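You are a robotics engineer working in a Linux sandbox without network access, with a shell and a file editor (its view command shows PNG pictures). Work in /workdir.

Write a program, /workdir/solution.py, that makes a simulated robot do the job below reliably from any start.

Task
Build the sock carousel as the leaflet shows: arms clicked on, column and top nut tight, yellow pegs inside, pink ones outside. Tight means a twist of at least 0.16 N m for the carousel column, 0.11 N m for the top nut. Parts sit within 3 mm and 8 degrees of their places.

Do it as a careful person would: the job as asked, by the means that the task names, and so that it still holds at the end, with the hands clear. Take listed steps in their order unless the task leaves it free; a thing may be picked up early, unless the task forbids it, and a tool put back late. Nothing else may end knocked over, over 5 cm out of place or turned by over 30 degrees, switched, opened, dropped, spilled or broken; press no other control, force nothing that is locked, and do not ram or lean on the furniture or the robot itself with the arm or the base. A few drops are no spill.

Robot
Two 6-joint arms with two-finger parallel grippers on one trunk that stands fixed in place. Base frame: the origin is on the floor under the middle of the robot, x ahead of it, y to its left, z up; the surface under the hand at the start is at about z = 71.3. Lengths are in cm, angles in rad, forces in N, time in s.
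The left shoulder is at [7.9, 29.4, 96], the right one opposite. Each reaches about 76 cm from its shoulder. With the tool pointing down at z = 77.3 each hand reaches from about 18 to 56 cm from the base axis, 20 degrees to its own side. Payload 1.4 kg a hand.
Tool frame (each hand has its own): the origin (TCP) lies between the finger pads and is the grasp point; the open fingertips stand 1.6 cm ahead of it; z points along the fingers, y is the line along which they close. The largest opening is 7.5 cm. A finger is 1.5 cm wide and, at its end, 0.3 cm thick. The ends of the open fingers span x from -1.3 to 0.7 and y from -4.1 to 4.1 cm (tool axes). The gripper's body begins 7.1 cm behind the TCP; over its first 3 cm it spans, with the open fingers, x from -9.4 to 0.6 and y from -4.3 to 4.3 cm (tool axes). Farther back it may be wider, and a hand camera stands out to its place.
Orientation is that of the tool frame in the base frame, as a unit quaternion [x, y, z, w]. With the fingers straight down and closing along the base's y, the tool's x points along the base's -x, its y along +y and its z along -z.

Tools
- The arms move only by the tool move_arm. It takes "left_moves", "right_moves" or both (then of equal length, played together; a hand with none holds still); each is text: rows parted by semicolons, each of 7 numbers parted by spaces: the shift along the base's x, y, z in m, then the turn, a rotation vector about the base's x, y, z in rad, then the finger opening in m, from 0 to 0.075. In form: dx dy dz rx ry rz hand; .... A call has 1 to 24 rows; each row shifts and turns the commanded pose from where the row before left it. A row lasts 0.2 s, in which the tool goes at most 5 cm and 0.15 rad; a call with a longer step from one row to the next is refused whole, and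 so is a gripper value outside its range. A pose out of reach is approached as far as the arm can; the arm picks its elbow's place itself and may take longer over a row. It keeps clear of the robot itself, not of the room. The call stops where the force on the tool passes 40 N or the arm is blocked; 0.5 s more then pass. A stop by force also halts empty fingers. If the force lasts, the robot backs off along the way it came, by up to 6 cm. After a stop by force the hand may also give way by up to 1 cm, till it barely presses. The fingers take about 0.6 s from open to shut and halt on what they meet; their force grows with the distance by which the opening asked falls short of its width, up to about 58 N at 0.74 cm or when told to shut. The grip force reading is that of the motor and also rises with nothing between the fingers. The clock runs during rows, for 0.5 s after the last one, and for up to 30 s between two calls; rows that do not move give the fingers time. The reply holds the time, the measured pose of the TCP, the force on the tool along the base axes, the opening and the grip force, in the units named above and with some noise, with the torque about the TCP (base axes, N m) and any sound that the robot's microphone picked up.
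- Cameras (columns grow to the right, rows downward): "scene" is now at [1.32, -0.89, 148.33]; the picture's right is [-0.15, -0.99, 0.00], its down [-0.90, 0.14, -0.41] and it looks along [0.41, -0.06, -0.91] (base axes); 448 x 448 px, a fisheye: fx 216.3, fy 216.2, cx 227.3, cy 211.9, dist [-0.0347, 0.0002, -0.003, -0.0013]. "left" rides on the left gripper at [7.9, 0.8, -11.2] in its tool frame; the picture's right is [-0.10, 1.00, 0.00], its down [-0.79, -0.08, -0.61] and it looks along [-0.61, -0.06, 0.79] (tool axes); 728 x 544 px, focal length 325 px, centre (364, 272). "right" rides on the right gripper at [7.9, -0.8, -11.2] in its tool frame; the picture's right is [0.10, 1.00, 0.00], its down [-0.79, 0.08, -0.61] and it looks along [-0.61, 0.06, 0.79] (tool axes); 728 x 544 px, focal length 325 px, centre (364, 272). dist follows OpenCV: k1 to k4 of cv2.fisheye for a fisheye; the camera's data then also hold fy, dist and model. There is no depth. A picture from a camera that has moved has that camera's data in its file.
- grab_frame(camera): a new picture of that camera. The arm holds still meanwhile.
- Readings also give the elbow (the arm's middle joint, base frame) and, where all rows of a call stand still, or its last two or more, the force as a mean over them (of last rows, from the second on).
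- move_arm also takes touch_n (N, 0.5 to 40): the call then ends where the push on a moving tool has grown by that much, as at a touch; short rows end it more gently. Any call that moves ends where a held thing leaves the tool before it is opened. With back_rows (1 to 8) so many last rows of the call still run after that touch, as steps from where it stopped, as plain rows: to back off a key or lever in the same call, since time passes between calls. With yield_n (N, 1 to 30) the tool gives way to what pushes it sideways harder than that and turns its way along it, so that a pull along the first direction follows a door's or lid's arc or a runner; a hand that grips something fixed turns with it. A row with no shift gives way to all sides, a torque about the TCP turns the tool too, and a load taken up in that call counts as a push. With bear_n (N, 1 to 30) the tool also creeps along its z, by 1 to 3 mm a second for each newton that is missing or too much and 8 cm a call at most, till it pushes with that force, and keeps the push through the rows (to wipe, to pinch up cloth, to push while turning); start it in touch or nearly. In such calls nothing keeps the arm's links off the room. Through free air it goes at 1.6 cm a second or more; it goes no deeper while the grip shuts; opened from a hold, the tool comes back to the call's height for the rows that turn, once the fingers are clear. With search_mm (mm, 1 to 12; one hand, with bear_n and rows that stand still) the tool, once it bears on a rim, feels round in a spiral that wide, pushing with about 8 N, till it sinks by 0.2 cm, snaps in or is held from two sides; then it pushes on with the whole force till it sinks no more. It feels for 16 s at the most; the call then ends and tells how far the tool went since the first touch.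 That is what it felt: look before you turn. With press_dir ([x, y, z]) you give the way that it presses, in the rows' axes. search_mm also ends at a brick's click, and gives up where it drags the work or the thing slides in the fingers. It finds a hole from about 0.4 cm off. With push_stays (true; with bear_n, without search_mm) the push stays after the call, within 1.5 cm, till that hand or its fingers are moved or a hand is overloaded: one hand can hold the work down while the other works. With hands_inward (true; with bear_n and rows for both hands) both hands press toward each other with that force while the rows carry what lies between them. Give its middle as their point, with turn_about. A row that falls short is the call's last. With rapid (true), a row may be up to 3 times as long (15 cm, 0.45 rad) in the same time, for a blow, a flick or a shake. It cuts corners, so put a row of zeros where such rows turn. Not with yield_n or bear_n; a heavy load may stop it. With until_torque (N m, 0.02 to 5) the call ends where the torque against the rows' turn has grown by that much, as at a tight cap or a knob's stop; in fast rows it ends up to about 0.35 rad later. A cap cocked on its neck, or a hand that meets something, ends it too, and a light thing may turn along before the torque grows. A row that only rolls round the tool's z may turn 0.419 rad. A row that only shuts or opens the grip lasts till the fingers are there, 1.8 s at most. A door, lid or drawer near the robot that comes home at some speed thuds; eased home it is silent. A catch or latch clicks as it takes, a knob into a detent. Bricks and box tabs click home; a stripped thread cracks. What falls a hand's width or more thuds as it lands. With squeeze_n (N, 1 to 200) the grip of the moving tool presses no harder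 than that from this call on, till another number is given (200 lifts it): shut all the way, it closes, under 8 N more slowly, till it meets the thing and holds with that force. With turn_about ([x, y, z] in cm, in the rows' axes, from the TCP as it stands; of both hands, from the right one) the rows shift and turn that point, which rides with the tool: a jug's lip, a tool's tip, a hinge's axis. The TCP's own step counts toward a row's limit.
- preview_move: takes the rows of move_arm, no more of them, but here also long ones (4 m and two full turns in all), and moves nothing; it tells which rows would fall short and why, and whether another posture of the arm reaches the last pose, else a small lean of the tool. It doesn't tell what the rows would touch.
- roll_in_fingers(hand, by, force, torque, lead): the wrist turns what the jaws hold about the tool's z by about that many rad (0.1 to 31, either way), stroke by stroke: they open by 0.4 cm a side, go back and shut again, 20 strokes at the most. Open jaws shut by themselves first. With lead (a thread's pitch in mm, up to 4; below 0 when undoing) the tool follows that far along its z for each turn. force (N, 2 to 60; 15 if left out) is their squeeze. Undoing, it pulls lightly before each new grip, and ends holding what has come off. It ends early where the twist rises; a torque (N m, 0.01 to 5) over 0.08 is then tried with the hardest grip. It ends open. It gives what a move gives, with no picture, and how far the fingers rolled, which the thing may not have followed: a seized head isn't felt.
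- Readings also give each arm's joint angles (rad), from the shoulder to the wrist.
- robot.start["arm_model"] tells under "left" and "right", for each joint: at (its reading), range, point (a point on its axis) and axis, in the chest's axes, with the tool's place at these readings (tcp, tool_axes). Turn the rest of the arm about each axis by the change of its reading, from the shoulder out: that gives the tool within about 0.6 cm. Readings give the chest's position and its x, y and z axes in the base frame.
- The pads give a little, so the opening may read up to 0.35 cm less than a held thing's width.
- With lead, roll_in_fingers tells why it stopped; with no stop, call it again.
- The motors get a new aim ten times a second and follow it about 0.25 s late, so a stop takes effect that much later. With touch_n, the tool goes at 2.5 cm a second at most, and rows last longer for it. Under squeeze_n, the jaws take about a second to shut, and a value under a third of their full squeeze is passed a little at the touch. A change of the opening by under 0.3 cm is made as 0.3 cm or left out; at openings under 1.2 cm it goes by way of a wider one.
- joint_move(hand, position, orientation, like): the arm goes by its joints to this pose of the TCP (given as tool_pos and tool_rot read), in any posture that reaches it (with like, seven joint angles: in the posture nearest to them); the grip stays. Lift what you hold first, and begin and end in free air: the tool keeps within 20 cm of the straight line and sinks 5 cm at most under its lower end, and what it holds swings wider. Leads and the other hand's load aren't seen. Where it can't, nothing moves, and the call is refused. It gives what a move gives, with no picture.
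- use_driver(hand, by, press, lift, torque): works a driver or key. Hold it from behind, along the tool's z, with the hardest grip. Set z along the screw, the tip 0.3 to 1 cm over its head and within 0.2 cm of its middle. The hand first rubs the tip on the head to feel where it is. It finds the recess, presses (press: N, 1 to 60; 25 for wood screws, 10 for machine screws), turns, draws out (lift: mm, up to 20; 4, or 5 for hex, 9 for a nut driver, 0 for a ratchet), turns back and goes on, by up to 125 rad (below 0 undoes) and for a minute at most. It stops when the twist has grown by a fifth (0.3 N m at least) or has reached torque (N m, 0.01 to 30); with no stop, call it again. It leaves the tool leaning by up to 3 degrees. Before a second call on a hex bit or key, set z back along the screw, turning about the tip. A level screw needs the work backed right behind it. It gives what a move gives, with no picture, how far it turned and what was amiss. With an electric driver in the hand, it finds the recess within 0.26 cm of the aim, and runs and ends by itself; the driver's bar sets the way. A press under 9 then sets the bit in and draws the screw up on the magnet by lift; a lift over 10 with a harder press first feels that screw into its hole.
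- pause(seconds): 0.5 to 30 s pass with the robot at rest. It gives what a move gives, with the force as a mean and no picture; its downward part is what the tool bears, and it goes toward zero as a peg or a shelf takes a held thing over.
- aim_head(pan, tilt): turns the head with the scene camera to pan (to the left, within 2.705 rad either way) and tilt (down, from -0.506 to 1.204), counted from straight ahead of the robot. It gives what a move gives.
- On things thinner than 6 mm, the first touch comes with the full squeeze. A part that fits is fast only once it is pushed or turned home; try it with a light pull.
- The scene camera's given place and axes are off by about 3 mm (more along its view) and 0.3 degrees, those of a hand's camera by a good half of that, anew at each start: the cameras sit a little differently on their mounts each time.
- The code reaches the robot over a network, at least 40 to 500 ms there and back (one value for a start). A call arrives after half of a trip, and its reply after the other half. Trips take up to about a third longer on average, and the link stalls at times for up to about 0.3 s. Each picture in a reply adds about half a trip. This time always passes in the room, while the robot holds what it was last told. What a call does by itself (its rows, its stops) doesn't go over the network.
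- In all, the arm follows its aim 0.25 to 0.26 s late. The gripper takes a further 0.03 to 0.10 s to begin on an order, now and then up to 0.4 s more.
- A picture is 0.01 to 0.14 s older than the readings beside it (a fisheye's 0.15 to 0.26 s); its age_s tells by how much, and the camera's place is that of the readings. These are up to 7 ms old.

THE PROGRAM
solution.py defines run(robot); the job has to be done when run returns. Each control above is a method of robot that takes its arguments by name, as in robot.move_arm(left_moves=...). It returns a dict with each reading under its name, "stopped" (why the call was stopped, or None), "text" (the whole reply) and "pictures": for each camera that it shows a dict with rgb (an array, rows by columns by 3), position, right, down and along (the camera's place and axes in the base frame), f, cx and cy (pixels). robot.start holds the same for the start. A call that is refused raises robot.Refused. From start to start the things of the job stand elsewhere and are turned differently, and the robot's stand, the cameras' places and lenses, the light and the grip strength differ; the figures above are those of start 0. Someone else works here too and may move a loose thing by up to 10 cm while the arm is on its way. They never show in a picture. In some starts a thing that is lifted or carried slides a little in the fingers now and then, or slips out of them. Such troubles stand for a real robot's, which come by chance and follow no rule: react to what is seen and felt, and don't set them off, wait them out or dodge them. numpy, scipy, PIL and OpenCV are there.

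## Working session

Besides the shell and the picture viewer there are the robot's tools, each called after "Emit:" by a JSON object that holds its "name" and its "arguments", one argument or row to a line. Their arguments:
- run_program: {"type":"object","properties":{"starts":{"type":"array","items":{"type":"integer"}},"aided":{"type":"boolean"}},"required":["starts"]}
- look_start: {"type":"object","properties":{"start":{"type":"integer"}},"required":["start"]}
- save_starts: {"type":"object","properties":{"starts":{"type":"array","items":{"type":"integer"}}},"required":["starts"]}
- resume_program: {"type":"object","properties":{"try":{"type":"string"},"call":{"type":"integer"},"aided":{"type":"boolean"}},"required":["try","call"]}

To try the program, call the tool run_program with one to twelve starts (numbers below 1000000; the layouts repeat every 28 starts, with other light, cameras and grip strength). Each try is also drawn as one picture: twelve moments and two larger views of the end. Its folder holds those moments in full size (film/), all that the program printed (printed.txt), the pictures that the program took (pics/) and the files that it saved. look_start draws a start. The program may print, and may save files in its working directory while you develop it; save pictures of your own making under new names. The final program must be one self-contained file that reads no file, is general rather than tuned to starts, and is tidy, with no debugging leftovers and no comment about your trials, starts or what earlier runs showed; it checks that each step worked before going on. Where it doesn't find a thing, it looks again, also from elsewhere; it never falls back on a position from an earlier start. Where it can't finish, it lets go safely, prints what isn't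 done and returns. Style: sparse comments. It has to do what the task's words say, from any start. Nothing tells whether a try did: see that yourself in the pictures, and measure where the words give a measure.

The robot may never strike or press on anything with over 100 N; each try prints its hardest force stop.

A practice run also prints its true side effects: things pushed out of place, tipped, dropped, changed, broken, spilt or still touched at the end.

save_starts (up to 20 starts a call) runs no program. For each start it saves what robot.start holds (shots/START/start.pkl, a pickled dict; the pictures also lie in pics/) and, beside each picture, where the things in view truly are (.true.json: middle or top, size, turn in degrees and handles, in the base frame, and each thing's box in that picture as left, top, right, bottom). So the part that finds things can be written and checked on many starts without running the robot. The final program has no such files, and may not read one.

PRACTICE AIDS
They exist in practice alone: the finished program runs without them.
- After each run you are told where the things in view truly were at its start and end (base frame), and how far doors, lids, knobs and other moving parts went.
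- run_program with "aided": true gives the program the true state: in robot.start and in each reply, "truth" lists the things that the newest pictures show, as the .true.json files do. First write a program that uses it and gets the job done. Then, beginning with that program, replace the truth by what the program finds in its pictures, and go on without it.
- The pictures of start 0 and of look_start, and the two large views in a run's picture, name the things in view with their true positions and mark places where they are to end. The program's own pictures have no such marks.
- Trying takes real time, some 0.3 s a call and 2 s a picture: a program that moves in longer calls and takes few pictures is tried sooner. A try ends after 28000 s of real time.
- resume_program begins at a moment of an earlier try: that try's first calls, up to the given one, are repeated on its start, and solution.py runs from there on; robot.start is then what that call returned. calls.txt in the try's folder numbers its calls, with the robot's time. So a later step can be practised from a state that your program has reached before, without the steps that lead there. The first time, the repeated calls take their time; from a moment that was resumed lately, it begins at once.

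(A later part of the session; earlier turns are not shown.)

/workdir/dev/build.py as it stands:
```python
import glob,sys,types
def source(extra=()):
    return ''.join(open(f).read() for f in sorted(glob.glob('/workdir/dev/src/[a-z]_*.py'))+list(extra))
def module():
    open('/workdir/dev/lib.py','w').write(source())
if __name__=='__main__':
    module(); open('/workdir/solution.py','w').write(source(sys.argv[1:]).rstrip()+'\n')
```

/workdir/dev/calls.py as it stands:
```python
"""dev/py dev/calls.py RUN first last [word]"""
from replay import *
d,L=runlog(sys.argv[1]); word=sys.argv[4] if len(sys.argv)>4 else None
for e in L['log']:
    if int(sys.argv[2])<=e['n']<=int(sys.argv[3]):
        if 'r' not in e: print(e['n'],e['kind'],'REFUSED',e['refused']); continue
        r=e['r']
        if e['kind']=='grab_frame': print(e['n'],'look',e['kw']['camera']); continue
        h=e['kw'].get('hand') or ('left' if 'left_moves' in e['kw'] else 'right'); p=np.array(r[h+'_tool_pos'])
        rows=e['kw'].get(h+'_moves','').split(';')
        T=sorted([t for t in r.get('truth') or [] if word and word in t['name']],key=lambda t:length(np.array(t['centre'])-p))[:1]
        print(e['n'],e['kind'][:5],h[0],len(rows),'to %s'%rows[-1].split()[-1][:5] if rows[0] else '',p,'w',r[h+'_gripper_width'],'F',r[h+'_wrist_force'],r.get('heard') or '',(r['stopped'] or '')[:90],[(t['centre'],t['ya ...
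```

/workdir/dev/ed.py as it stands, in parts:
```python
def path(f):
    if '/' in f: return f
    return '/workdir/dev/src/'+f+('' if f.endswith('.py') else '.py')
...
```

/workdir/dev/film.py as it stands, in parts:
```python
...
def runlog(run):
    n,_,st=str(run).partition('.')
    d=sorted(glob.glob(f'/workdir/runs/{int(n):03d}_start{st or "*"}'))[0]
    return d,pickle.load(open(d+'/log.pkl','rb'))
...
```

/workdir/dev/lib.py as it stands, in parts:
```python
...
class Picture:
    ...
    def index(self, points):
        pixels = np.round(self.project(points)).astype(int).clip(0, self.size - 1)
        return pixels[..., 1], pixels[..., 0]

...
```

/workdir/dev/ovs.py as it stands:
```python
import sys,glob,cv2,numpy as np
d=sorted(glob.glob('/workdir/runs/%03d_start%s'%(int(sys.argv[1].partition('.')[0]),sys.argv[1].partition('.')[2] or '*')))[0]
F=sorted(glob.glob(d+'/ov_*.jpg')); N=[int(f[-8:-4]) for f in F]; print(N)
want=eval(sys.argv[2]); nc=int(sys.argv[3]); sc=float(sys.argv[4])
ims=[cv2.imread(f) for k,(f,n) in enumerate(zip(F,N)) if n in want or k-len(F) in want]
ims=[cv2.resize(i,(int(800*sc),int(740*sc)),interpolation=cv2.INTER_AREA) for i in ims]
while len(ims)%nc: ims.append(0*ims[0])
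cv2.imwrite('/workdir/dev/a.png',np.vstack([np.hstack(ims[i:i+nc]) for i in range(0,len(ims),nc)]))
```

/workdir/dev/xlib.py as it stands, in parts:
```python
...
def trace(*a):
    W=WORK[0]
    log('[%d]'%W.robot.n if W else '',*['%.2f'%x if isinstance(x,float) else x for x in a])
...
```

```bash
cd /workdir && dev/py dev/calls.py 51.0 74 82 | cut -c1-200; dev/py dev/calls.py 51.0 108 112 | cut -c1-200; dev/py dev/calls.py 51.0 231 237 | cut -c1-200;  dev/py dev/calls.py 56.19 359 365 | cut -c1-200; grep -l "left the tool" runs/*/printed.txt runs/*/trace.txt; grep -c . runs/0[0-3]*/calls.txt | awk -F: '{s+=$2} END{print s}'; dev/py dev/film.py 56.19 "[70,76,322,365]" 2 0.8 >/dev/null
```

```text
74 move_ l 6 to 0.045 [20.22 19.13 78.6 ] w 4.59 F [0.0, -1.0, 0.8]   []
75 joint l 1  [20.21 19.11 78.6 ] w 4.59 F [-0.7, -0.5, -0.8]   []
76 move_ l 6 to 0.045 [20.22 19.12 78.6 ] w 4.59 F [0.6, 0.1, -0.2]   []
77 joint l 1  [20.21 19.11 78.6 ] w 4.59 F [-0.5, -1.8, -0.6]   []
78 move_ l 6 to 0.045 [20.2  19.11 78.6 ] w 4.59 F [0.3, -1.5, -0.1]   []
79 joint l 1  [20.2 19.1 78.6] w 4.59 F [0.3, 0.2, -0.4]   []
80 move_ l 1 to 0.000 [20.22 19.16 78.71] w 0.0 F [-0.2, 0.3, 1.0]   []
81 move_ l 2 to 0.038 [20.2  19.15 78.72] w 3.81 F [-0.2, 1.3, 0.9]   []
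82 move_ l 6 to 0.038 [20.49 18.86 82.65] w 3.81 F [0.2, 1.3, -0.9]   []
108 move_ l 4 to 0.045 [42.79  9.   84.2 ] w 4.55 F [2.5, -0.6, -0.7]   []
109 look left
110 move_ l 3 to 0.045 [43.24  8.71 82.06] w 4.55 F [0.6, 0.8, 1.8]   []
111 move_ l 1 to 0.000 [43.27  8.71 81.94] w 3.03 F [4.1, -2.1, 4.6]   []
112 move_ l 2 to 0.042 [43.17  8.75 81.67] w 4.25 F [1.3, -0.5, 1.2]   []
231 move_ l 2 to 0.000 [32.67 24.49 83.89] w 3.0 F [-4.0, 0.2, 9.6]   []
232 move_ l 2 to 0.000 [32.74 24.46 83.94] w 3.0 F [-1.8, 2.0, 6.5]   []
233 move_ l 2 to 0.054 [32.73 24.48 83.98] w 5.4 F [-0.4, -0.2, -0.7]   []
234 move_ l 4 to 0.054 [32.93 24.41 88.89] w 5.4 F [0.2, 0.7, -2.1]   []
235 move_ l 24 to 0.000 [61.23 14.43 86.56] w 0.63 F [-11.1, 0.5, -1.7]   []
236 move_ l 11 to 0.000 [71.2  10.34 90.93] w 0.0 F [-0.9, 0.2, 0.6]  stopped in row 5 (left hand): the held thing left the tool; the commanded pose is now the  []
237 joint l 1  [71.22 10.39 90.93] w 0.0 F [-1.1, 0.8, -1.1]   []
359 move_ l 2 to 0.000 [38.55 22.23 87.09] w 1.73 F [-3.0, 1.1, 30.7]   []
360 move_ l 2 to 0.000 [38.55 22.24 87.07] w 1.73 F [0.9, 0.0, 31.4]   []
361 move_ l 3 to 0.000 [38.91 22.16 87.66] w 1.73 F [-0.5, 0.1, 3.4]   []
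362 move_ l 6 to 0.000 [38.98 22.17 91.44] w 1.73 F [-0.2, -0.1, -2.4]   []
363 move_ l 7 to 0.000 [40.4  11.46 78.66] w 0.0 F [0.7, -0.1, 1.3]  stopped in row 7 (left hand): the held thing left the tool; the commanded pose is now the  []
364 move_ l 2 to 0.030 [40.45 11.44 78.68] w 3.0 F [0.3, -0.7, 0.0]   []
365 look left
runs/030_start1/printed.txt
runs/032_start1/printed.txt
runs/047_start1/printed.txt
runs/051_start0/printed.txt
runs/056_start19/printed.txt
runs/051_start0/trace.txt
runs/056_start19/trace.txt
11007
```

View /workdir/dev/a.png

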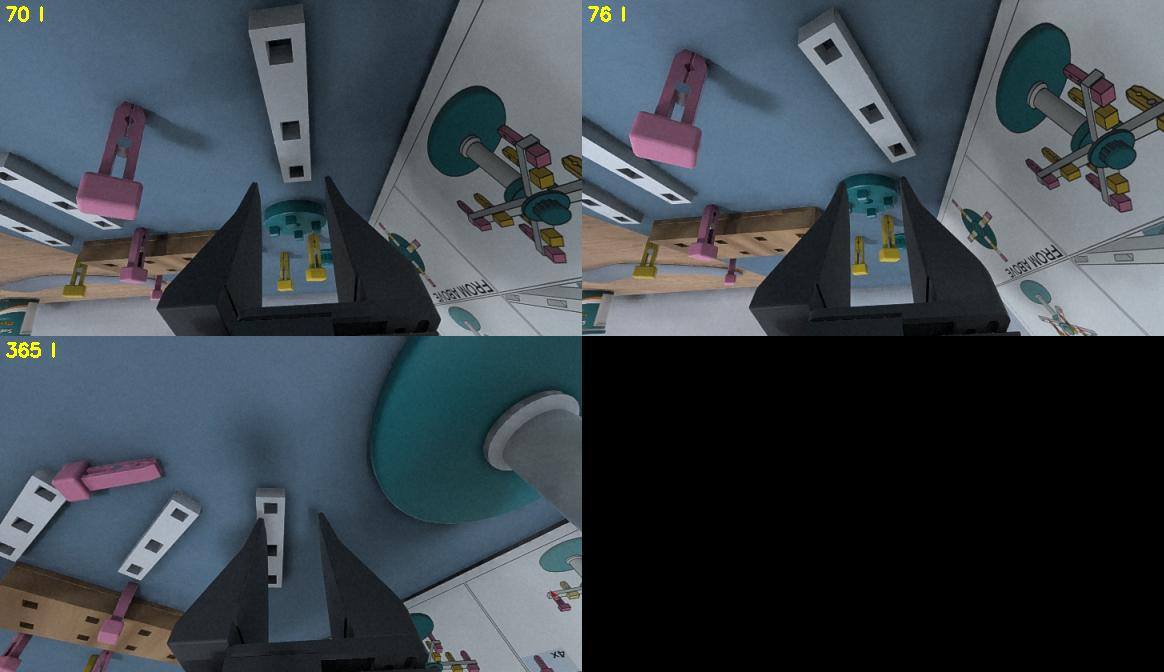

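```bash
cd /workdir && for r in 12 15 19; do grep -E "move (pink|yellow).*None|  land|set down|held " runs/056_start$r/trace.txt | awk '/move /{p=1} p{print} /set down/{p=0}' | cut -c1-150; done | head -90
```

```text
[45] move pink peg 5.52 right [0.17] [0.01] [1.38] None [24.65  8.99 76.65]
[54]    held 0.91 44.79 [ 0.68 -0.03  5.97]
[56]    land 0.37 0.31 [0.1 0.4 1.8]
[57]    land 0.07 0.08 [-0.4 -0.7  2.3]
[58]    land -0.23 0.06 [-1.  -0.6  4.1]
[59] set down [([37.3, -11.3, 76.7], -150.0, 1, 74.0)]
[610] move yellow peg 15.51 right [1.15] [2.45] [1.98] None [71.33  3.32 76.65]
[618] move yellow peg 15.92 right [1.15] [2.45] [1.98] None [71.33  3.32 76.65]
[625] move yellow peg 16.95 right [1.15] [2.45] [1.98] None [71.33  3.32 76.65]
[633] TROUBLE the yellow peg is not held properly
[636] move yellow peg 18.65 left [0.44] [0.1] [1.98] None [42.27 -6.69 74.58]
[650]    held 0.84 67.33 [ 4.48  0.   -0.2 ]
[654]    land 0.45 0.39 [-4.4  4.   1.2]
[655]    land 0.15 0.26 [ 0.6 -0.3  1.2]
[656]    land -0.15 0.05 [-0.3  0.2  3.5]
[657]    land -0.45 0.04 [-0.9  1.3  4.7]
[658] set down [([40.2, 1.7, 74.6], 150.0, 87, 73.8)]
[662] move yellow peg 8.16 right [0.82] [0.34] [1.98] None [40.    1.85 74.62]
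[676]    held 0.94 14.97 [-2.77 -0.    5.6 ]
[680]    land 0.53 0.68 [-1.6 -0.6  1.4]
[681]    land 0.23 0.30 [-1.  -0.9  2.6]
[682]    land -0.07 0.02 [-3.1 -0.7  3.4]
[683]    land -0.37 -0.00 [0.9 0.6 3.4]
[684] set down [([46.4, 0.7, 76.7], 30.0, 6, 73.9), ([48.6, 8.4, 76.6], -110.0, 0, 74.0)]
[688] move yellow peg 21.32 right [0.61] [3.19] [5.3] None [46.02  4.32 74.55]
[700]    held 0.94 59.78 [ 0.26 -2.6   1.53]
[704]    land 0.21 0.21 [-4.6 -1.8  1.5]
[705]    land -0.09 0.06 [-3.6 -2.2  2. ]
[706]    land -0.39 0.02 [ 0.2 -0.2  4.6]
[707] set down [([40.2, 2.0, 74.6], 121.0, 86, 73.7)]
[711] move yellow peg 8.16 right [0.82] [0.34] [1.98] None [40.02  2.17 74.6 ]
[720]    held 0.94 15.99 [-2.65  0.02  5.08]
[724]    land 0.42 0.25 [ 1.1 -0.2  0.6]
[725]    land 0.12 0.43 [-7.6 -3.   0.5]
[726]    land -0.18 0.31 [0.2 0.4 1.9]
[727] set down [([46.7, 0.7, 77.2], 30.0, 5, 74.5), ([48.6, 8.4, 76.6], -110.0, 0, 74.0)]
[49] move pink peg 5.69 right [0.35] [0.03] [1.38] None [ 61.33 -20.8   76.65]
[62]    held 0.93 50.71 [ 1.71 -0.07  5.74]
[66]    land 0.33 0.44 [ 0.2 -0.9  1.7]
[67]    land 0.03 0.20 [0.1 0.8 2.4]
[68]    land -0.27 -0.05 [0.3 0.7 3.4]
[69]    land -0.57 -0.07 [-0.8 -1.4  5.2]
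[70] set down [([38.0, -4.1, 76.7], 60.0, 1, 74.0)]
[74] move yellow peg 6.33 right [0.52] [0.13] [1.38] None [ 62.13 -11.1   76.65]
[84]    held 0.98 57.63 [ 2.74 -0.02  5.35]
[87]    land 0.39 0.55 [0.4 0.2 1.8]
[88]    land 0.09 0.16 [0.1 0.8 2.3]
[89]    land -0.21 -0.01 [-0.4 -0.3  3.5]
[90]    land -0.51 -0.03 [-0.7 -0.5  4.4]
[91] set down [([47.2, -4.9, 76.7], -121.0, 1, 74.0)]
[304] move pink peg 5.69 left [0.35] [0.03] [1.38] None [45.78 11.82 76.63]
[314]    held 0.98 52.82 [1.65 0.   5.71]
[318]    land 0.35 0.54 [-1.  -0.5  1.1]
[319]    land 0.05 0.22 [ 0.  -0.2  2.2]
[320]    land -0.25 0.11 [-0.5 -1.   3. ]
[321] set down [([36.1, 4.1, 76.7], -30.0, 1, 74.0)]
```

```bash
cd /workdir && awk '{n=substr($1,2)+0; if((n>=582&&n<=636))print}' runs/056_start12/trace.txt | grep -v "  land\|  arm" | cut -c1-200; dev/py dev/calls.py 56.12 589 633 | cut -c1-120; grep -B3 "TROUBLE the carousel" runs/056_start1[25]/trace.txt | cut -c1-220
```

```text
   [582] met 0.87/143 0.86/343 dz 0.01 spun [ 0.03 -0.    0.01] [  0.4  -0.4 139.6] [(140.0, 0)] 
[582] inspect yellow peg 1 -0.03 met 0.97 28.49 colour 0.99 0.38
[582] move yellow peg 2.73 right [0.7] [1.05] [1.38] 3 [ 61.15 -11.59  76.65]
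[584] confirm yellow peg 0.90 55.21 0.99 1.00 [ 0.   -0.    0.02 -0.    0.   -0.03] [-0. -0.  0.]
[586] confirm yellow peg 0.89 68.17 0.99 1.00 [-0.05 -0.21 -0.01  0.    0.    0.01] [ 0.    0.02 -0.01]
[587] pick miss [-0.25 -0.09 -0.12 -0.    0.01  0.  ]
[591]    held 0.92 62.31 [3.35 0.23 4.93]
   [591] met 0.87/29 0.99/165 0.98/94 dz 0.04 spun [-0.05 -0.06  0.05] [ -0.   -0.3 139.5] [(140.0, 0)]  ERR yellow lean 40 along -0.40 prior -0.58 lat 0.07
[591]    miss [  1.32 -20.48  -7.14  -0.76   0.6   -0.7 ]
[598]    held 0.86 60.64 [2.72 0.24 5.34]
   [598] met 0.40/68 0.88/255 0.84/73 dz 0.11 spun [-0.05 -0.01  0.08] [ -0.7  -2.  137.8] [(138.0, 1)]  ERR yellow lean 40 along -0.23 prior -0.23 lat 0.27
[598] TROUBLE the yellow peg is held too much askew
[601]    held 0.90 61.62 [2.71 0.46 5.53]
[606] set down [([43.0, -7.9, 77.6], -151.0, 1, 74.9), ([37.3, -11.3, 76.7], -150.0, 0, 74.0)]
[610] move yellow peg 15.51 right [1.15] [2.45] [1.98] None [71.33  3.32 76.65]
[612] confirm yellow peg 0.88 57.30 0.81 1.00 [-0.2   0.61 -0.11 -0.   -0.   -0.19] [ 0.78  0.16 -0.11]
[616] confirm yellow peg 0.86 67.74 0.72 1.00 [ 0.43 -0.06 -0.04 -0.   -0.    0.05] [ 0.45 -0.   -0.04]
[617] pick miss [ 2.06 -0.19 -1.61  0.    0.    0.04]
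[617] TROUBLE the fingers do not get round the yellow peg
[618] move yellow peg 15.92 right [1.15] [2.45] [1.98] None [71.33  3.32 76.65]
[620] confirm yellow peg 0.89 57.47 0.82 1.00 [ 0.41  0.24 -0.13 -0.   -0.   -0.08] [ 0.79  0.14 -0.13]
[623] confirm yellow peg 0.93 68.21 0.72 1.00 [-0.31  0.03 -0.08  0.   -0.   -0.11] [ 1.07  0.1  -0.08]
[624] pick miss [ 1.26 -0.11 -1.37 -0.    0.01 -0.08]
[624] TROUBLE the fingers do not get round the yellow peg
[625] move yellow peg 16.95 right [1.15] [2.45] [1.98] None [71.33  3.32 76.65]
[627] confirm yellow peg 0.89 57.44 0.83 1.00 [ 0.33  0.51 -0.03 -0.    0.    0.22] [ 0.02  0.   -0.  ]
[631] confirm yellow peg 0.67 75.23 0.74 1.00 [-0.08 -0.23 -0.19 -0.    0.   -0.3 ] [ 2.1   0.87 -0.19]
[632] pick miss [ 0.37  0.02 -0.5  -0.01  0.01 -0.08]
[633] TROUBLE the yellow peg is not held properly
[636] move yellow peg 18.65 left [0.44] [0.1] [1.98] None [42.27 -6.69 74.58]
589 move_ r 4 to 0.000 [ 61.93 -12.29  85.23] w 1.28 F [-7.2, -0.9, -0.6]   []
590 move_ r 14 to 0.000 [33.17 23.9  96.57] w 1.28 F [2.7, 5.1, 1.1]   []
591 look right
592 move_ r 6 to 0.000 [34.23 23.68 94.97] w 1.28 F [-3.0, -6.4, -2.0]   []
593 move_ r 4 to 0.000 [34.05 23.39 93.67] w 1.28 F [-2.2, -4.0, -1.2]   []
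594 move_ r 4 to 0.000 [34.03 23.39 93.71] w 1.28 F [-2.2, -2.8, -0.7]   []
595 move_ r 4 to 0.000 [34.01 23.43 93.76] w 1.28 F [-1.2, -2.4, -1.3]   []
596 move_ r 4 to 0.000 [34.04 23.41 93.79] w 1.28 F [-0.6, 0.8, -1.8]   []
597 move_ r 4 to 0.000 [33.96 23.47 93.81] w 1.28 F [1.0, 0.4, -3.3]   []
598 look right
599 move_ r 3 to 0.000 [34.06 23.51 93.85] w 1.28 F [-2.0, -5.8, -6.5]   []
600 move_ r 13 to 0.000 [41.24 -8.43 82.89] w 1.28 F [0.2, 0.4, 1.3]   []
601 look right
602 move_ r 6 to 0.000 [41.32 -8.23 80.79] w 1.28 F [-1.7, -1.4, 1.3]   []
603 move_ r 4 to 0.000 [42.36 -7.4  82.55] w 1.28 F [-1.5, -1.1, -1.0]   []
604 move_ r 5 to 0.000 [41.97 -7.62 81.28] w 1.28 F [1.8, -0.1, 0.9]   []
605 move_ r 1 to 0.000 [41.91 -7.67 81.7 ] w 1.28 F [3.3, 2.8, -1.0]   []
606 move_ r 2 to 0.000 [41.98 -7.63 81.76] w 1.28 F [-0.1, 0.1, -0.6]   []
607 move_ r 2 to 0.025 [41.98 -7.63 81.76] w 2.58 F [0.1, -0.2, -1.5]   []
608 move_ r 2 to 0.025 [42.48 -7.34 84.22] w 2.58 F [0.6, -0.6, -1.7]   []
609 move_ r 3 to 0.025 [42.87 -7.1  88.56] w 2.58 F [0.3, -0.7, -1.9]   []
610 look right
611 move_ r 10 to 0.038 [64.38  2.55 82.02] w 3.86 F [-5.4, -4.0, 0.7]   []
612 look right
613 move_ r 11 to 0.038 [68.01  4.71 82.23] w 3.86 F [-8.3, -5.5, 0.7]   []
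614 move_ r 5 to 0.038 [68.18  4.55 81.76] w 3.86 F [3.6, 2.5, 0.8]   []
615 move_ r 5 to 0.038 [67.74  4.27 81.49] w 3.86 F [1.5, 1.9, -1.6]   []
616 look right
617 move_ r 1 to 0.038 [68.33  4.38 81.67] w 3.86 F [-6.2, -3.5, 1.0]   []
618 move_ r 7 to 0.038 [68.41  4.48 86.42] w 3.86 F [-1.9, -1.0, -1.0]   []
619 move_ r 2 to 0.038 [65.21  2.71 83.64] w 3.86 F [6.3, 4.1, -1.6]   []
620 look right
621 move_ r 10 to 0.038 [68.57  3.91 81.86] w 3.86 F [-7.1, -4.8, 1.4]   []
622 move_ r 5 to 0.038 [68.36  3.77 81.21] w 3.86 F [-0.9, -0.3, 1.0]   []
623 look right
624 move_ r 1 to 0.038 [69.02  3.98 81.4 ] w 3.86 F [-6.9, -6.0, 1.9]   []
625 move_ r 7 to 0.038 [69.18  4.08 85.8 ] w 3.86 F [-0.8, -0.6, -1.7]   []
626 move_ r 2 to 0.038 [64.73  2.54 82.93] w 3.86 F [5.2, 3.7, -2.8]   []
627 look right
628 move_ r 12 to 0.038 [68.82  3.13 82.28] w 3.86 F [-6.0, -3.9, 1.1]   []
629 move_ r 5 to 0.038 [68.62  3.04 81.72] w 3.86 F [0.2, -0.7, 1.5]   []
630 move_ r 4 to 0.038 [68.5   2.95 81.42] w 3.86 F [-1.6, -0.5, 2.2]   []
631 look right
632 move_ r 3 to 0.038 [70.04  3.7  80.53] w 3.86 F [-7.8, -4.6, 2.0]   []
633 move_ r 1 to 0.000 [69.87  3.48 80.24] w 0.0 F [-9.1, -5.7, 3.0]   []
runs/056_start12/trace.txt-[383] sunk 0.51 [-0.02 -0.04  0.02] [ 0.01 -0.04 -0.51]
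runs/056_start12/trace.txt-[384]    land -0.26 0.05 [ 2.7  5.1 -0.5]
runs/056_start12/trace.txt-[385] seated [-0.14  0.1  -0.01  0.    0.    0.  ] [ 0.5  1.4 -0.3] [([31.0, 19.1, 88.6], 96.0, 0, 87.6)]
runs/056_start12/trace.txt:[389] TROUBLE the carousel is not where it was
--
runs/056_start15/trace.txt-[545] confirm yellow peg 0.94 58.88 0.98 1.00 [ 0.06  0.01 -0.09  0.    0.    0.03] [ 0.08  0.01 -0.09]
runs/056_start15/trace.txt-[547] pick miss [-0.06  0.   -0.1   0.   -0.    0.  ]
runs/056_start15/trace.txt-[551]    held 0.87 53.78 [1.69 0.15 5.93]
runs/056_start15/trace.txt:[551] TROUBLE the carousel is not where it was
```

```bash
cd /workdir && sed -n 1,150p dev/src/d_arm.py; dev/py dev/ovs.py 56.12 "[389,591,598,631]" 2 0.9 >/dev/null; cp dev/a.png dev/b.png; dev/py dev/film.py 56.12 "[389,591,598,631]" 2 0.9 >/dev/null
```

```text
# ---------------------------------------------------------------- the arms' geometry

UPPER_ARM, FOREARM, WRIST, SHOULDER_OFFSET, ELBOW_BEND = 26.4, 25.22, 7.44, 2.0, 0.2403
FLANGE = pose([4.4, 0, 16.6])
LINKS = pose([(0, 0, 0), (SHOULDER_OFFSET, 0, 0), (0, 0, UPPER_ARM), (0, 0, FOREARM), (0, 0, WRIST), (0, 0, 0)])
AXES = np.array([Z, Y, Y, Y, X, Z])
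BENDS = np.array([0, 0, -ELBOW_BEND, ELBOW_BEND, 0, 0])
# mass in kg, the link that bears it and its place on that link
MASSES = [(1.3, 1, (0, 0, 13)), (0.9, 2, (0, 0, 13)), (0.4, 3, (0, 0, 4)), (0.4, 4, (0, 0, 3.5)), (0.7, 5, (1.8, 0, 9))]
# what the readings may be off by: joint zeros, shoulder's pose, camera's mount, flex per N m, play
ERROR_SPREAD = np.r_[[0.035] * 6, 0.8, 0.8, 0.8, 0.015, 0.015, 0.001, [0.17] * 3, [0.003] * 3,
                     1e-5, 0.002, 0.003, 0.008, 0.015, 1e-5, [0.001] * 6]
USUAL_ERRORS = np.r_[np.zeros(18), 0, 0.0007, 0, 0.008, 0.008, 0, -0.0028, -0.001, -0.0002, -0.0006, -0.0011, -0.0012]


def chain(joints):
    """The poses of the six links and of the tool, seen from the shoulder."""
    frames = [np.eye(4)]
    for k in range(6):
        frames.append(frames[-1] @ LINKS[k] @ about(AXES[k], joints[..., k] + BENDS[k]))
    return frames[1:] + [frames[-1] @ FLANGE]


def solve_chain(tool):
    """The joints that put the tool there; nan where it is out of reach."""
    wrist = point(tool, -FLANGE[:3, 3])
    swing = heading(wrist)
    local = spin(np.multiply.outer(-swing, Z)) @ tool[..., :3, :3]
    pitch = np.arctan2(local[..., 0, 2], local[..., 2, 2]) % (2 * PI)
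    out = length(wrist[..., :2]) - SHOULDER_OFFSET - WRIST * np.sin(pitch)
    up = wrist[..., 2] - WRIST * np.cos(pitch)
    cosine = (out ** 2 + up ** 2 - UPPER_ARM ** 2 - FOREARM ** 2) / (2 * UPPER_ARM * FOREARM)
    elbow = np.arccos(np.where(np.abs(cosine) < 1, cosine, np.nan))
    lift = np.arctan2(out, up) - np.arctan2(FOREARM * np.sin(elbow), UPPER_ARM + FOREARM * np.cos(elbow))
    return np.stack([swing, lift, elbow + ELBOW_BEND, pitch - lift - elbow - ELBOW_BEND,
                     np.arcsin(-local[..., 1, 2].clip(-1, 1)), np.arctan2(local[..., 1, 0], local[..., 1, 1])], -1)


def weight_torques(joints):
    links, torques = chain(joints), np.zeros_like(joints)
    for mass, bearer, place in MASSES:
        centre = point(links[bearer], place)
        for k in range(bearer + 1):
            moment = np.cross(centre - links[k][..., :3, 3], -0.0981 * mass * Z)
            torques[..., k] += (moment * (links[k][..., :3, :3] @ AXES[k])).sum(-1)
    return torques


def read_pose(reply, name):
    return pose(reply[name + '_tool_pos'], Rotation.from_quat(reply[name + '_tool_rot']).as_rotvec())


class Linkage:
    """One arm: where its readings put the tool, and where the tool truly is by the errors learnt so far."""

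    def __init__(self, name, start):
        model = start['arm_model'][name]
        self.name, self.side = name, model['axis'][0][2]
        self.shoulder = pose(np.round(start['chest position'], 1) + [*model['point'][0][:2], 0])
        self.low, self.high = np.sort([self.from_reading(ends) for ends in np.array(model['range']).T], 0)
        self.low[2] = 0.42
        self.mount = inverse(read_pose(start, name)) @ camera_pose(start['pictures'][name])
        self.errors = USUAL_ERRORS.copy()

    def from_reading(self, reading):
        return (np.delete(reading, 2) - [0, 0, 0, 0, PI / 2, 0]) * [self.side, 1, 1, 1, self.side, self.side]

    def to_reading(self, joints):
        return np.insert(joints * [self.side, 1, 1, 1, self.side, self.side] + [0, 0, 0, 0, PI / 2, 0], 2, 0)

    def read_tool(self, joints):
        return self.shoulder @ chain(joints)[-1]

    def read_joints(self, tool):
        return solve_chain(inverse(self.shoulder) @ tool)

    def base(self, errors):
        return self.shoulder @ pose(errors[..., 6:9], errors[..., 9:12])

    def links(self, joints, gears=0.0, errors=None):
        """gears tells for each joint, from -1 to 1, at which end of its play the motor stands."""
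        errors = self.errors if errors is None else errors
        base = self.base(errors)
        return [base @ frame for frame in chain(joints + self.bias(joints, errors) + errors[..., 24:] * gears)]

    @staticmethod
    def bias(joints, errors):
        return errors[..., :6] + errors[..., 18:24] * weight_torques(joints)

    def tool(self, joints):
        return self.links(joints)[-1]

    def lens(self, errors=None):
        errors = self.errors if errors is None else errors
        return self.mount @ pose(errors[..., 12:15], errors[..., 15:18])

    def camera(self, joints, gears, errors):
        return self.links(joints, gears, errors)[-1] @ self.lens(errors)

    def joints_for(self, tool):
        true = solve_chain(inverse(self.base(self.errors)) @ tool)
        return true - self.bias(np.nan_to_num(true) - self.errors[:6], self.errors)

    def leeway(self, joints):
        """How far the nearest joint is from its limit."""
        return np.nan_to_num(np.minimum(joints - self.low, self.high - joints).min(-1), nan=-1)

    def reaches(self, tools):
        return self.leeway(self.joints_for(tools)) > 0


# ---------------------------------------------------------------- the map

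@dataclass(eq=False)
class Part:
    """votes: the evidence that a lying column points the way its frame has it."""
    kind: Kind
    frame: np.ndarray
    merit: float = 0.0
    seen_at: int = 0
    looks: int = 0
    rest: np.ndarray = None
    votes: float = 1.0
    perched: bool = False

    @property
    def middle(self):
        return point(self.frame, self.kind.shape.middle)

    @property
    def upright(self):
        return self.frame[2, 2] > 0.97

    def overlaps(self, other):
        if self.kind.colour != other.kind.colour and (BLOCK in (self.kind, other.kind) or self.perched or other.perched):
            return False
        outlines = [cv2.convexHull(np.float32(carry(p.frame, p.kind.shape.corners)[:, :2])) for p in (self, other)]
        return cv2.intersectConvexConvex(*outlines)[0] > 0.3 * min(map(cv2.contourArea, outlines))


@dataclass
class View:
    """What one picture told: (part, its pose seen from the camera, the information on that) for each part."""
    arm: Linkage
    joints: np.ndarray
    gears: np.ndarray
    camera: np.ndarray
    notes: list = field(default_factory=list)
```

View /workdir/dev/a.png

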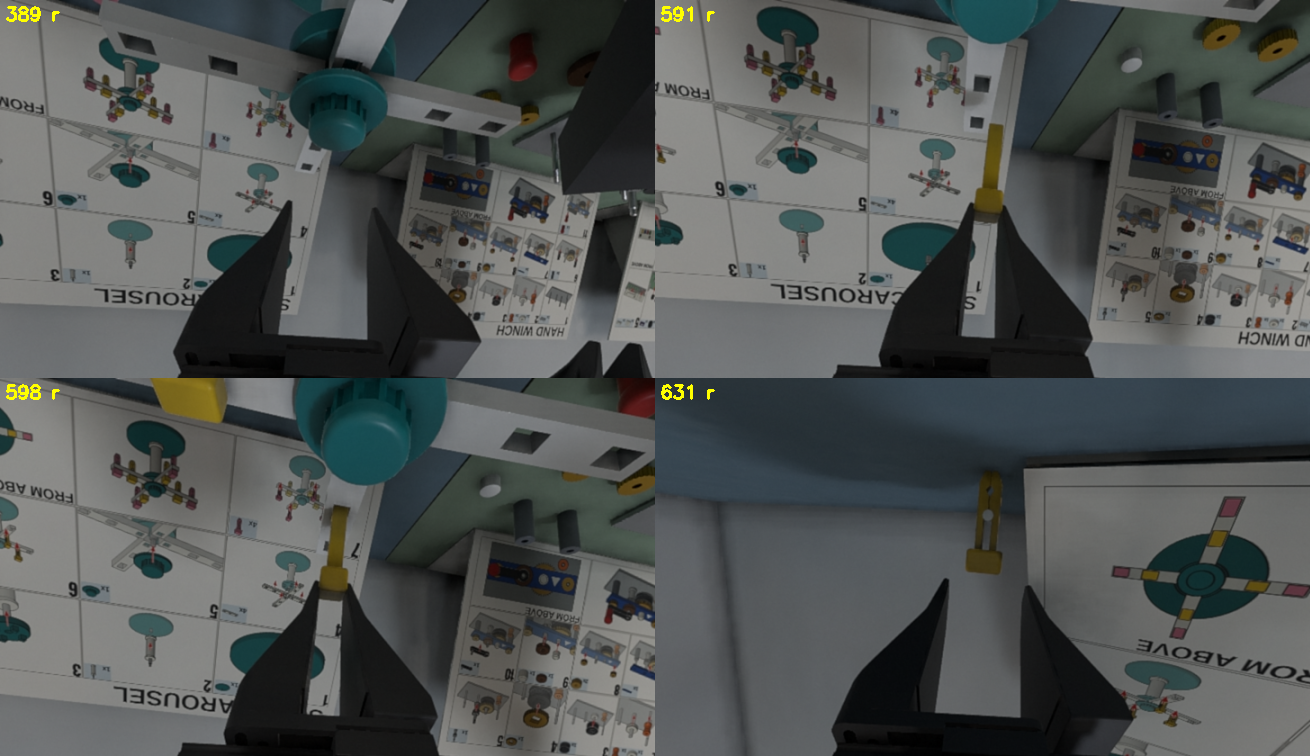

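```bash
cd /workdir && cat > dev/mounts.py <<'E'
import sys,glob,re; sys.path.insert(0,'/workdir/dev')
import numpy as np
from film import runlog
rows=[]
for f in sorted(sum((glob.glob('/workdir/runs/%03d_*'%int(a)) for a in sys.argv[1:]),[])):
    run=f.split('/')[-1]; name='%d.%s'%(int(run[:3]),run.split('start')[1])
    try: d,L=runlog(name)
    except Exception: continue
    R={e['n']:e.get('r') for e in L['log']}; cur=None
    for l in open(f+'/trace.txt'):
        m=re.match(r'\[(\d+)\] move (\w+) .*?(left|right) \[(.*?)\] \[(.*?)\] \[(.*?)\] (\w+)',l)
        if m: cur=dict(run=name,n=int(m.group(1)),kind=m.group(2),hand=m.group(3),lean=float(m.group(4)),c=float(m.group(5)),w=float(m.group(6)),dips=0,first=None)
        elif cur and '   miss ' in l and cur['first'] is None: cur['first']=int(l[1:l.index(']')])
        elif cur and re.match(r'\[\d+\] dip',l):
            n=int(l[1:l.index(']')]); cur['dips']+=1; cur['last']=n; r=R[n]; h=cur['hand']
            cur['d']=np.hypot(*(np.array(r[h+'_tool_pos'][:2])-[6,30 if h=='left' else -30])); cur['elbow']=r[h+'_joint angles'][3]
            if cur['dips']==1: rows.append(cur)
for kinds in (['column'],['hub'],['nut'],['arm'],['yellow','pink']):
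    print(kinds,' '.join('d%.0f/%.0f%s:%d(%d)'%(r['d'],r['lean']*57.3,'w'*(r['w']==1.98),r['dips'],r['last']-r['first'])+('[%s@%d]'%(r['run'],r['n']))*(r['dips']>3) for r in sorted(rows,key=lambda r:r['d']) if r['kind'] in kinds))
E
dev/py dev/mounts.py 55 56; cat > /tmp/v.py <<'E'
import sys; sys.path.insert(0,'/workdir/dev')
from replay import *
d,L=runlog('56.12'); np.set_printoptions(precision=3,suppress=True)
for e in L['log']:
    if 590<=e['n']<=599 and e['kind']=='move_arm': print(e['n'],e['r']['right_joint angles'],e['r']['text'][:0])
E
dev/py /tmp/v.py
```

```text
['column'] d23/60:1(13) d27/0:1(11) d29/68:3(23) d31/-60:5(47)[55.22@110] d32/75:6(77)[56.19@108] d35/-75:1(7) d40/-50:1(18)
['hub'] d23/52:3(21) d27/20:1(7) d30/30:1(4) d31/40:1(7) d31/30:1(8)
['nut'] d24/30:1(7) d30/46:1(20) d31/10:1(7) d55/40:2(18) d56/46:2(17)
['arm'] d22/20:1(11) d26/10:2(35) d27/30:1(5) d29/10:1(9) d29/30:1(10) d29/10:1(10) d29/0:1(6) d30/10:1(17) d30/0:1(4) d30/0:1(7) d30/0:2(28) d30/0:2(25) d31/0:1(21) d31/0:1(6) d32/20:1(6) d32/0:1(7) d32/10:1(7) d33/0:1(9) d33/46:1(15) d33/10:1(4) d34/10:1(12) d34/10:2(15) d34/10:1(7) d48/20:1(9) d49/-15:1(17) d52/20:1(9) d52/20:1(18) d53/30:1(9)
['yellow', 'pink'] d23/20:1(15) d24/10:2(22) d24/20:1(15) d27/0:1(4) d29/10:1(3) d32/30:1(5) d33/-15:1(4) d33/40:1(7) d36/10:1(13) d36/30:1(7) d39/10:1(10) d40/20:1(14) d41/20:1(8) d44/20:1(11) d44/20:1(22) d48/40:1(14) d48/40w:1(15) d49/20:3(53) d50/20:1(16) d51/20:1(13) d51/20:1(11) d51/20:9(163)[56.15@766] d51/30:1(10) d52/60:1(22) d54/30:5(64)[56.15@644] d56/40:1(12)
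590 [1.119, 0.89, 0.0, 0.738, 0.773, 1.688, 0.23] 
592 [1.115, 0.958, 0.0, 0.661, 0.819, 1.744, 0.255] 
593 [1.117, 0.962, 0.0, 0.693, 0.808, 1.744, 0.253] 
594 [1.117, 0.962, 0.0, 0.693, 0.81, 1.744, 0.248] 
595 [1.119, 0.97, 0.0, 0.672, 0.824, 1.744, 0.234] 
596 [1.119, 0.97, 0.0, 0.67, 0.824, 1.742, 0.223] 
597 [1.121, 0.981, 0.0, 0.649, 0.84, 1.742, 0.218] 
599 [1.119, 1.054, 0.0, 0.496, 0.941, 1.74, 0.213] 
```

```bash
cd /workdir && awk '{n=substr($1,2)+0; if((n>=775&&n<=945))print}' runs/056_start15/trace.txt | grep -E "miss|dip|sunk|ERR" | sed -E 's/met .*ERR/ERR/; s/ +/ /g' | cut -c1-150 | paste -sd' ' | sed -E 's/(\[[0-9]+\] dip)/\n\1/g' | cut -c1-900; cat dev/xlib.py | head -70
```

```text
 [777] ERR pink lean 20 along -0.20 prior -0.18 lat 0.05 [777] miss [ 2.72 -22.81 -5.73 -0.34 -0.33 -0.28]  [781] ERR pink lean 20 along -0.27 prior -0.22 lat 0.12 [781] miss [-0.92 -0.58 0.01 0.16 0.35 -0.38]  [786] ERR pink lean 20 along -0.23 prior -0.18 lat 0.07 [786] miss [-0.84 0.02 -0.02 0.22 0.36 -0.36] 
[787] dip 0.37 [-1.6 -3.8 1.7] [([32.2, 17.8, 85.5], -121.0, 1, 82.8), ([30.3, 14.7, 89.0], 61.0, 0, 86.4)]  [788] ERR pink lean 20 along -0.27 prior -0.23 lat 0.08 [788] sunk 0.25 [-0.01 -0.02 0.03] [-0.07 -0.1 -0.25]  [790] ERR pink lean 20 along -0.17 prior -0.20 lat 0.11 [790] miss [ 0.03 -0.06 2.01 0.18 0.5 -0.32]  [795] ERR pink lean 20 along -0.15 prior -0.19 lat 0.01 [795] miss [ 0.16 0.2 2. 0.33 0.47 -0.35]  [800] ERR pink lean 20 along -0.19 prior -0.21 lat 0.01 [800] miss [ 0.4 0.35 1.94 0.34 0.47 -0.25]  [805] ERR pink lean 20 along -0.24 prior -0.22 lat 0.07 [805] miss [-0.09 0.09 -1.28 0.4 0.5 -0.3 ] 
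[806] dip 0.60 [-0.6 -2.9 4.1] [([32.2, 17.8, 85.5], -120.0, 1, 82.8), ([30.3, 14.7, 88.9], 61.0, 1, 86.2)]  [807] ERR pink lean 20 along -0.21 prior -0.19 lat 0.08 [807] sunk 0.32 [ 0.05 0.12 -0.14] [-0.1 -0.14 -0.32]  [809] ERR pink lean 20 along -0.23 prior -0.25 lat 0.02 [809] miss [ 0.74 -0.69 1.96 0.25 0.09 -0.35]  [814] ERR pink lean 20 along -0.22 prior -0.24 lat 0.02 [814] miss [ 0.76 -0.23 1.98 0.3 -0.03 -0.18]  [819] ERR pink lean 20 along -0.15 prior -0.17 lat 0.03 [819] miss [ 1.33 -0.04 1.73 0.24 -0.07 -0.18]  [824] ERR pink lean 20 along -0.18 prior -0.20 lat 0.04 [824] miss [ 0.48 0.19 1.74 0.36 0.48 -0.03] 
[829] dip 0.51 [-4. -7.4 -1.4] [([32.2, 17.7, 85.5], -120.0, 1, 82.8), ([30.4, 14.9, 89.4], 60.0, 2, 86.8)]  [830] ERR pink lean 20 along -0.11 prior -0.14 lat 0.02 [830] sunk -0.12 [ 0.07 0.17 -0.2 ] [0.06 0.19 0.12]  [832] ERR pink lean 20 along -0.24 prior -0.22 lat 0.09 [832] miss [ 1.79 -0.84 -1.88 0.42 -0.76 -0.05]  [837] ERR pink lean 20 along -0.12 prior -0.17 lat 0.02 [837] miss [ 0.35 -1.51 1.98 0.31 0.81 0.1 ]  [842] ERR pink lean 20 along -0.18 prior -0.17 lat 0.02 [842] miss [ 0.78 0.51 -0.89 0.6 -0.33 -0.3 ]  [847] ERR pink lean 20 along -0.20 prior -0.16 lat 0.07 [847] miss [ 2.72 0.39 -0.4 0.6 -0.94 -0.29] 
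[852] dip 0.27 [-2.7 -5.3 2.4] [([32.2, 17.8, 85.5], -120.0, 1, 82.8), ([30.4, 14.6, 89.0], 61.0, 2, 86.3)]  [853] ERR pink lean 20 along -0.20 prior -0.16 lat 0.10 [853] sunk 0.27 [ 0.09 0.14 -0.19] [-0.07 -0.2 -0.27]  [855] ERR pink lean 20 along -0.14 prior -0.18 lat 0.03 [855] miss [ 0.51 0.77 1.84 0.56 0.7 -0.26]  [860] ERR pink lean 20 along -0.22 prior -0.19 lat 0.04 [860] miss [-0.24 1.72 -1.02 0.66 -0.25 -0.19]  [865] ERR pink lean 20 along -0.13 prior -0.09 lat 0.02 [865] miss [-1.39 -1.34 -1.36 0.58 -0.51 0.15]  [870] ERR pink lean 20 along -0.17 prior -0.16 lat 0.05 [870] miss [-0.68 -1.13 -0.84 0.44 -0.54 -0.04] 
[875] dip 0.21 [-0.4 -0.8 0.9] [([32.2, 17.8, 85.5], -120.0, 1, 82.8), ([30.4, 14.8, 89.0], 60.0, 3, 86.3)]  [876] ERR pink lean 20 along -0.25 prior -0.24 lat 0.09 [876] sunk 0.23 [ 0.1 0.16 -0.21] [-0.01 -0.14 -0.23]  [878] ERR pink lean 20 along -0.14 prior -0.16 lat 0.00 [878] miss [ 1.01 0.19 1.75 0.39 -0.52 -0.25]  [883] ERR pink lean 20 along -0.19 prior -0.23 lat 0.09 [883] miss [ 0.93 0.6 1.77 0.49 -0.53 0.17]  [888] ERR pink lean 20 along -0.23 prior -0.25 lat 0.06 [888] miss [ 1.17 0.14 1.66 0.3 -0.56 0.02]  [893] ERR pink lean 20 along -0.19 prior -0.22 lat 0.01 [893] miss [ 1.25 0.33 1.63 0.38 -0.57 0.12] 
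[898] dip 0.19 [-1.1 -1.1 4.9] [([30.4, 15.2, 89.4], 58.0, 3, 86.7)]  [899] ERR pink lean 20 along -0.16 prior -0.18 lat 0.05 [899] sunk -0.14 [ 0.1 0.16 -0.21] [0.15 0.33 0.14]  [901] ERR pink lean 20 along -0.18 prior -0.18 lat 0.02 [901] miss [-0.61 -0.53 -2.89 0.34 -0.99 0.25]  [906] ERR pink lean 20 along -0.18 prior -0.18 lat 0.10 [906] miss [ 0.59 0.38 -0.94 0.43 -0.03 0.14]  [911] ERR pink lean 20 along -0.18 prior -0.18 lat 0.05 [911] miss [ 0. -0.03 0.27 0.41 -0.01 0.19] 
[912] dip -0.08 [-5. -7.4 0.9] [([32.1, 17.8, 85.5], -121.0, 1, 82.8), ([30.4, 15.0, 89.4], 58.0, 1, 86.8)]  [913] ERR pink lean 20 along -0.16 prior -0.15 lat 0.02 [913] sunk -0.13 [ 0.1 0.15 -0.2 ] [0.11 0.16 0.13]  [915] ERR pink lean 20 along -0.14 prior -0.12 lat 0.07 [915] miss [-0.64 0.27 -1.88 0.53 0.06 0.25]  [920] ERR pink lean 20 along -0.21 prior -0.19 lat 0.05 [920] miss [-0.2 -0.71 0.33 0.46 -0.31 0.39]  [925] ERR pink lean 20 along -0.19 prior -0.15 lat 0.03 [925] miss [-0.22 -1.38 0.34 0.31 -0.4 0.32]  [928] ERR pink lean 20 along -0.21 prior -0.17 lat 0.08 [928] miss [-0.28 -0.81 0.35 0.48 -0.41 0.14] 
[929] dip -0.30 [-2.8 -5.8 2. ] [([32.2, 17.8, 85.5], -120.0, 1, 82.8), ([30.5, 15.1, 89.4], 59.0, 1, 86.8)]  [930] ERR pink lean 20 along -0.20 prior -0.16 lat 0.06 [930] sunk -0.15 [ 0.1 0.13 -0.19] [0.14 0.25 0.15]  [932] ERR pink lean 20 along -0.13 prior -0.15 lat 0.04 [932] miss [-2.85 1.56 -1.66 0.52 0.12 0.15]  [937] ERR pink lean 20 along -0.25 prior -0.21 lat 0.07 [937] miss [ 1.5 -0.94 0.22 0.36 -0.41 0.39]  [939] ERR pink lean 20 along -0.11 prior -0.08 lat 0.05 [939] miss [-0.41 0.66 0.18 0.5 -0.26 0.32] 
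[940] dip 0.52 [-2.2 -3. 1.3] [([32.2, 17.8, 85.5], -120.0, 1, 82.9), ([30.3, 14.8, 89.1], 58.0, 2, 86.4)]  [941] ERR pink lean 20 along -0.21 prior -0.18 lat 0.08 [941] sunk 0.28 [-0.12 -0.08 0.13] [-0.12 -0.11 -0.28]
def log(*a):
    if QUIET: print(*a,file=open('trace.txt','a'))
    else: print(*a)
QUIET=True
def tr(robot,*words): return [(x['centre'],x['yaw'],x['tilt'],x['foot_top_z'][0]) for w in words for x in true_things(robot,w) if 'thumb' not in x['name']]
def near(robot,word,p,r=4): return [(x['centre'],x['yaw'],x['tilt'],x['foot_top_z'][0]) for x in true_things(robot,word) if length(np.array(x['centre'])[:2]-p[:2])<r and x['centre'][2]>p[2]-5]
def trace(*a):
    W=WORK[0]
    log('[%d]'%W.robot.n if W else '',*['%.2f'%x if isinstance(x,float) else x for x in a])
def say(h,tag,word=None):
    r=h.reply; t=r['text']; extra=[l for l in t.split('\n') if not l.startswith(('left','right','time','chest','head'))]
    print('[%d] %s t=%.0f'%(h.robot.n,tag,r['time_s']),h.here[:3,3],'lag',np.round((h.joints-h.aim)*100,1),'w %.2f F'%h.width,h.force,'T',h.torque,'|',' '.join(extra)[:200],near(h.robot,word,h.here[:3,3]) if word else '')
def boot(robot,path):
    import re
    robot=Logged(robot,int(re.findall(r'(\d+)\.pkl',path)[0])); W=load_state(path,robot); WORK[0]=W
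    for h in W.hands:
        if not hasattr(h,'gears'): h.gears=np.tanh((h.aim-h.reading)/0.003); h.heard=''
    for v in W.map.views:
        if not hasattr(v,'gears'): v.gears=None if v.lag is None else np.tanh(v.lag/0.003); W.map.old=True
    if W.map.__dict__.pop('old',0): W.map.adjust()
    W.__dict__.setdefault('tight',{COLUMN}); W.doubt=0
    if W.carousel: W.carousel.__dict__.setdefault('lost',False)
    for h in W.hands: h.__dict__.setdefault('last_held',np.full(3,-100.)); h.__dict__.setdefault('usual_leads',np.array([-FRICTION,FRICTION]))
    if W.carousel: W.carousel.__dict__.setdefault('skews',np.zeros(4)); W.carousel.__dict__.setdefault('unchecked',[]); W.carousel.update()
    if hasattr(W.room,'frame'):
        L=pickle.load(open(path.rsplit('/',1)[0]+'/log.pkl','rb')); p=[e['r']['pictures']['scene'] for e in L['log'] if e['kw'].get('camera')=='scene'][0]
        W.room=W.map.room=Room(plan_view(dict(p,rgb=cv2.imdecode(p['rgb'],1)))); W.ground=Heights.ground(W.room,W.hands)
    W.ground=Heights.ground(W.room,W.hands)
    return robot,W
def checkpoint(W,loud=True):
    dump_state(W,'state_%d.pkl'%W.robot.n); log('== state %d t=%.0f cpu=%.0f'%(W.robot.n,max(h.reply['time_s'] for h in W.hands),time.process_time()),[(k.name,i) for k,i in W.carousel.filled][-1:])
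def report(W,robot=None):
    for q in W.map.parts: print('  %-11s'%q.kind.name,q.middle,'%.0f'%(heading(q.frame[:3,0 if q.upright else 2])*57.3),q.upright,q.looks,'%.2f'%q.merit)
def overlay(p,items,box=(164,30,564,400),sc=2):
    x0,y0,x1,y1=box
    im=cv2.resize(np.uint8(p.rgb[y0:y1,x0:x1,::-1]),None,fx=sc,fy=sc,interpolation=cv2.INTER_CUBIC); im=np.uint8(255*(im/255.)**0.7)
    for shape,frame,col in items:
        eye=point(inverse(frame),p.eye); pts,_,_=shape.edges(eye,3*length(eye-shape.middle)/p.focal); pts=carry(frame,pts); pts=pts[p.shows(pts,shape)]
        for u in (p.project(pts)-[x0,y0]+0.5)*sc-0.5: cv2.circle(im,(int(u[0]*16),int(u[1]*16)),12,col,-1,cv2.LINE_AA,4)
    return im
def debug(hand,p,held=None,slot=None):
    W=WORK[0]; n=hand.robot.n; C=W.carousel; b,c=LAST[:2]; arm=LAST[2] if len(LAST)>2 else None
    im=overlay(p,([(hand.load.kind.shape,held,(0,0,255))] if held is not None else [])+[(C.stem,b.frame,(0,255,255))]+([(ARM.shape,arm.frame,(0,255,0))] if arm else [(C.rotor,c.frame,(0,255,0))] if c else []))
    m=' '.join('%.2f/%d'%(x.met,x.count) for x in (b,c,arm) if x)
    cv2.putText(im,'%d %s'%(n,m),(5,25),0,0.8,(255,255,0),2); cv2.imwrite('ov_%04d.jpg'%n,im)
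    extra=''
    if held is not None and hand.load.kind is ARM:
        hub=tr(hand.robot,'hub'); me=sorted(true_things(hand.robot,'carousel arm'),key=lambda x:length(np.array(x['centre'])-held[:3,3]))[:1]
        if hub and me: extra='SKEW seen %.1f true %.0f'%(-gap(slot,held)[5]*57.3,wrap(me[0]['yaw']-hub[0][1],90))
    if held is not None:
        kind=hand.load.kind; mid=point(held,kind.shape.middle); T=hand.robot.truth or []
        ref,word=(point(arm.frame,ARM.shape.middle),'carousel arm') if arm else (point(c.frame,HUB.shape.middle),'hub') if kind is ARM else (point(b.frame,FOOT.shape.middle),'foot')
        near1=lambda w,p:min([np.array(x['centre']) for x in T if w in x['name'] and 'block' not in x['name']]+[np.full(3,999.)],key=lambda q:length(q-p))
        sight=unit(point(held,FITTINGS[kind].lip)-p.eye); true=near1(kind.name.split()[-1],mid)-near1(word,ref); e=mid-ref-true; e0=point(hand.here@hand.load.taken,kind.shape.middle)-ref-true
        extra+=' ERR %s lean %.0f along %.2f prior %.2f lat %.2f'%(kind.name.split()[0],hand.load.move.grip.leans[0]*57.3,e@sight,e0@sight,length(e-e@sight*sight))
    log('   [%d] met'%n,m,'dz %.2f'%(b.frame[2,3]-74),'spun',C.spun[:3,3],np.round(angles(C.spun[:3,:3])*57.3,1),[t[1:3] for t in tr(hand.robot,'hub')],extra)
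WORK=[None]
```

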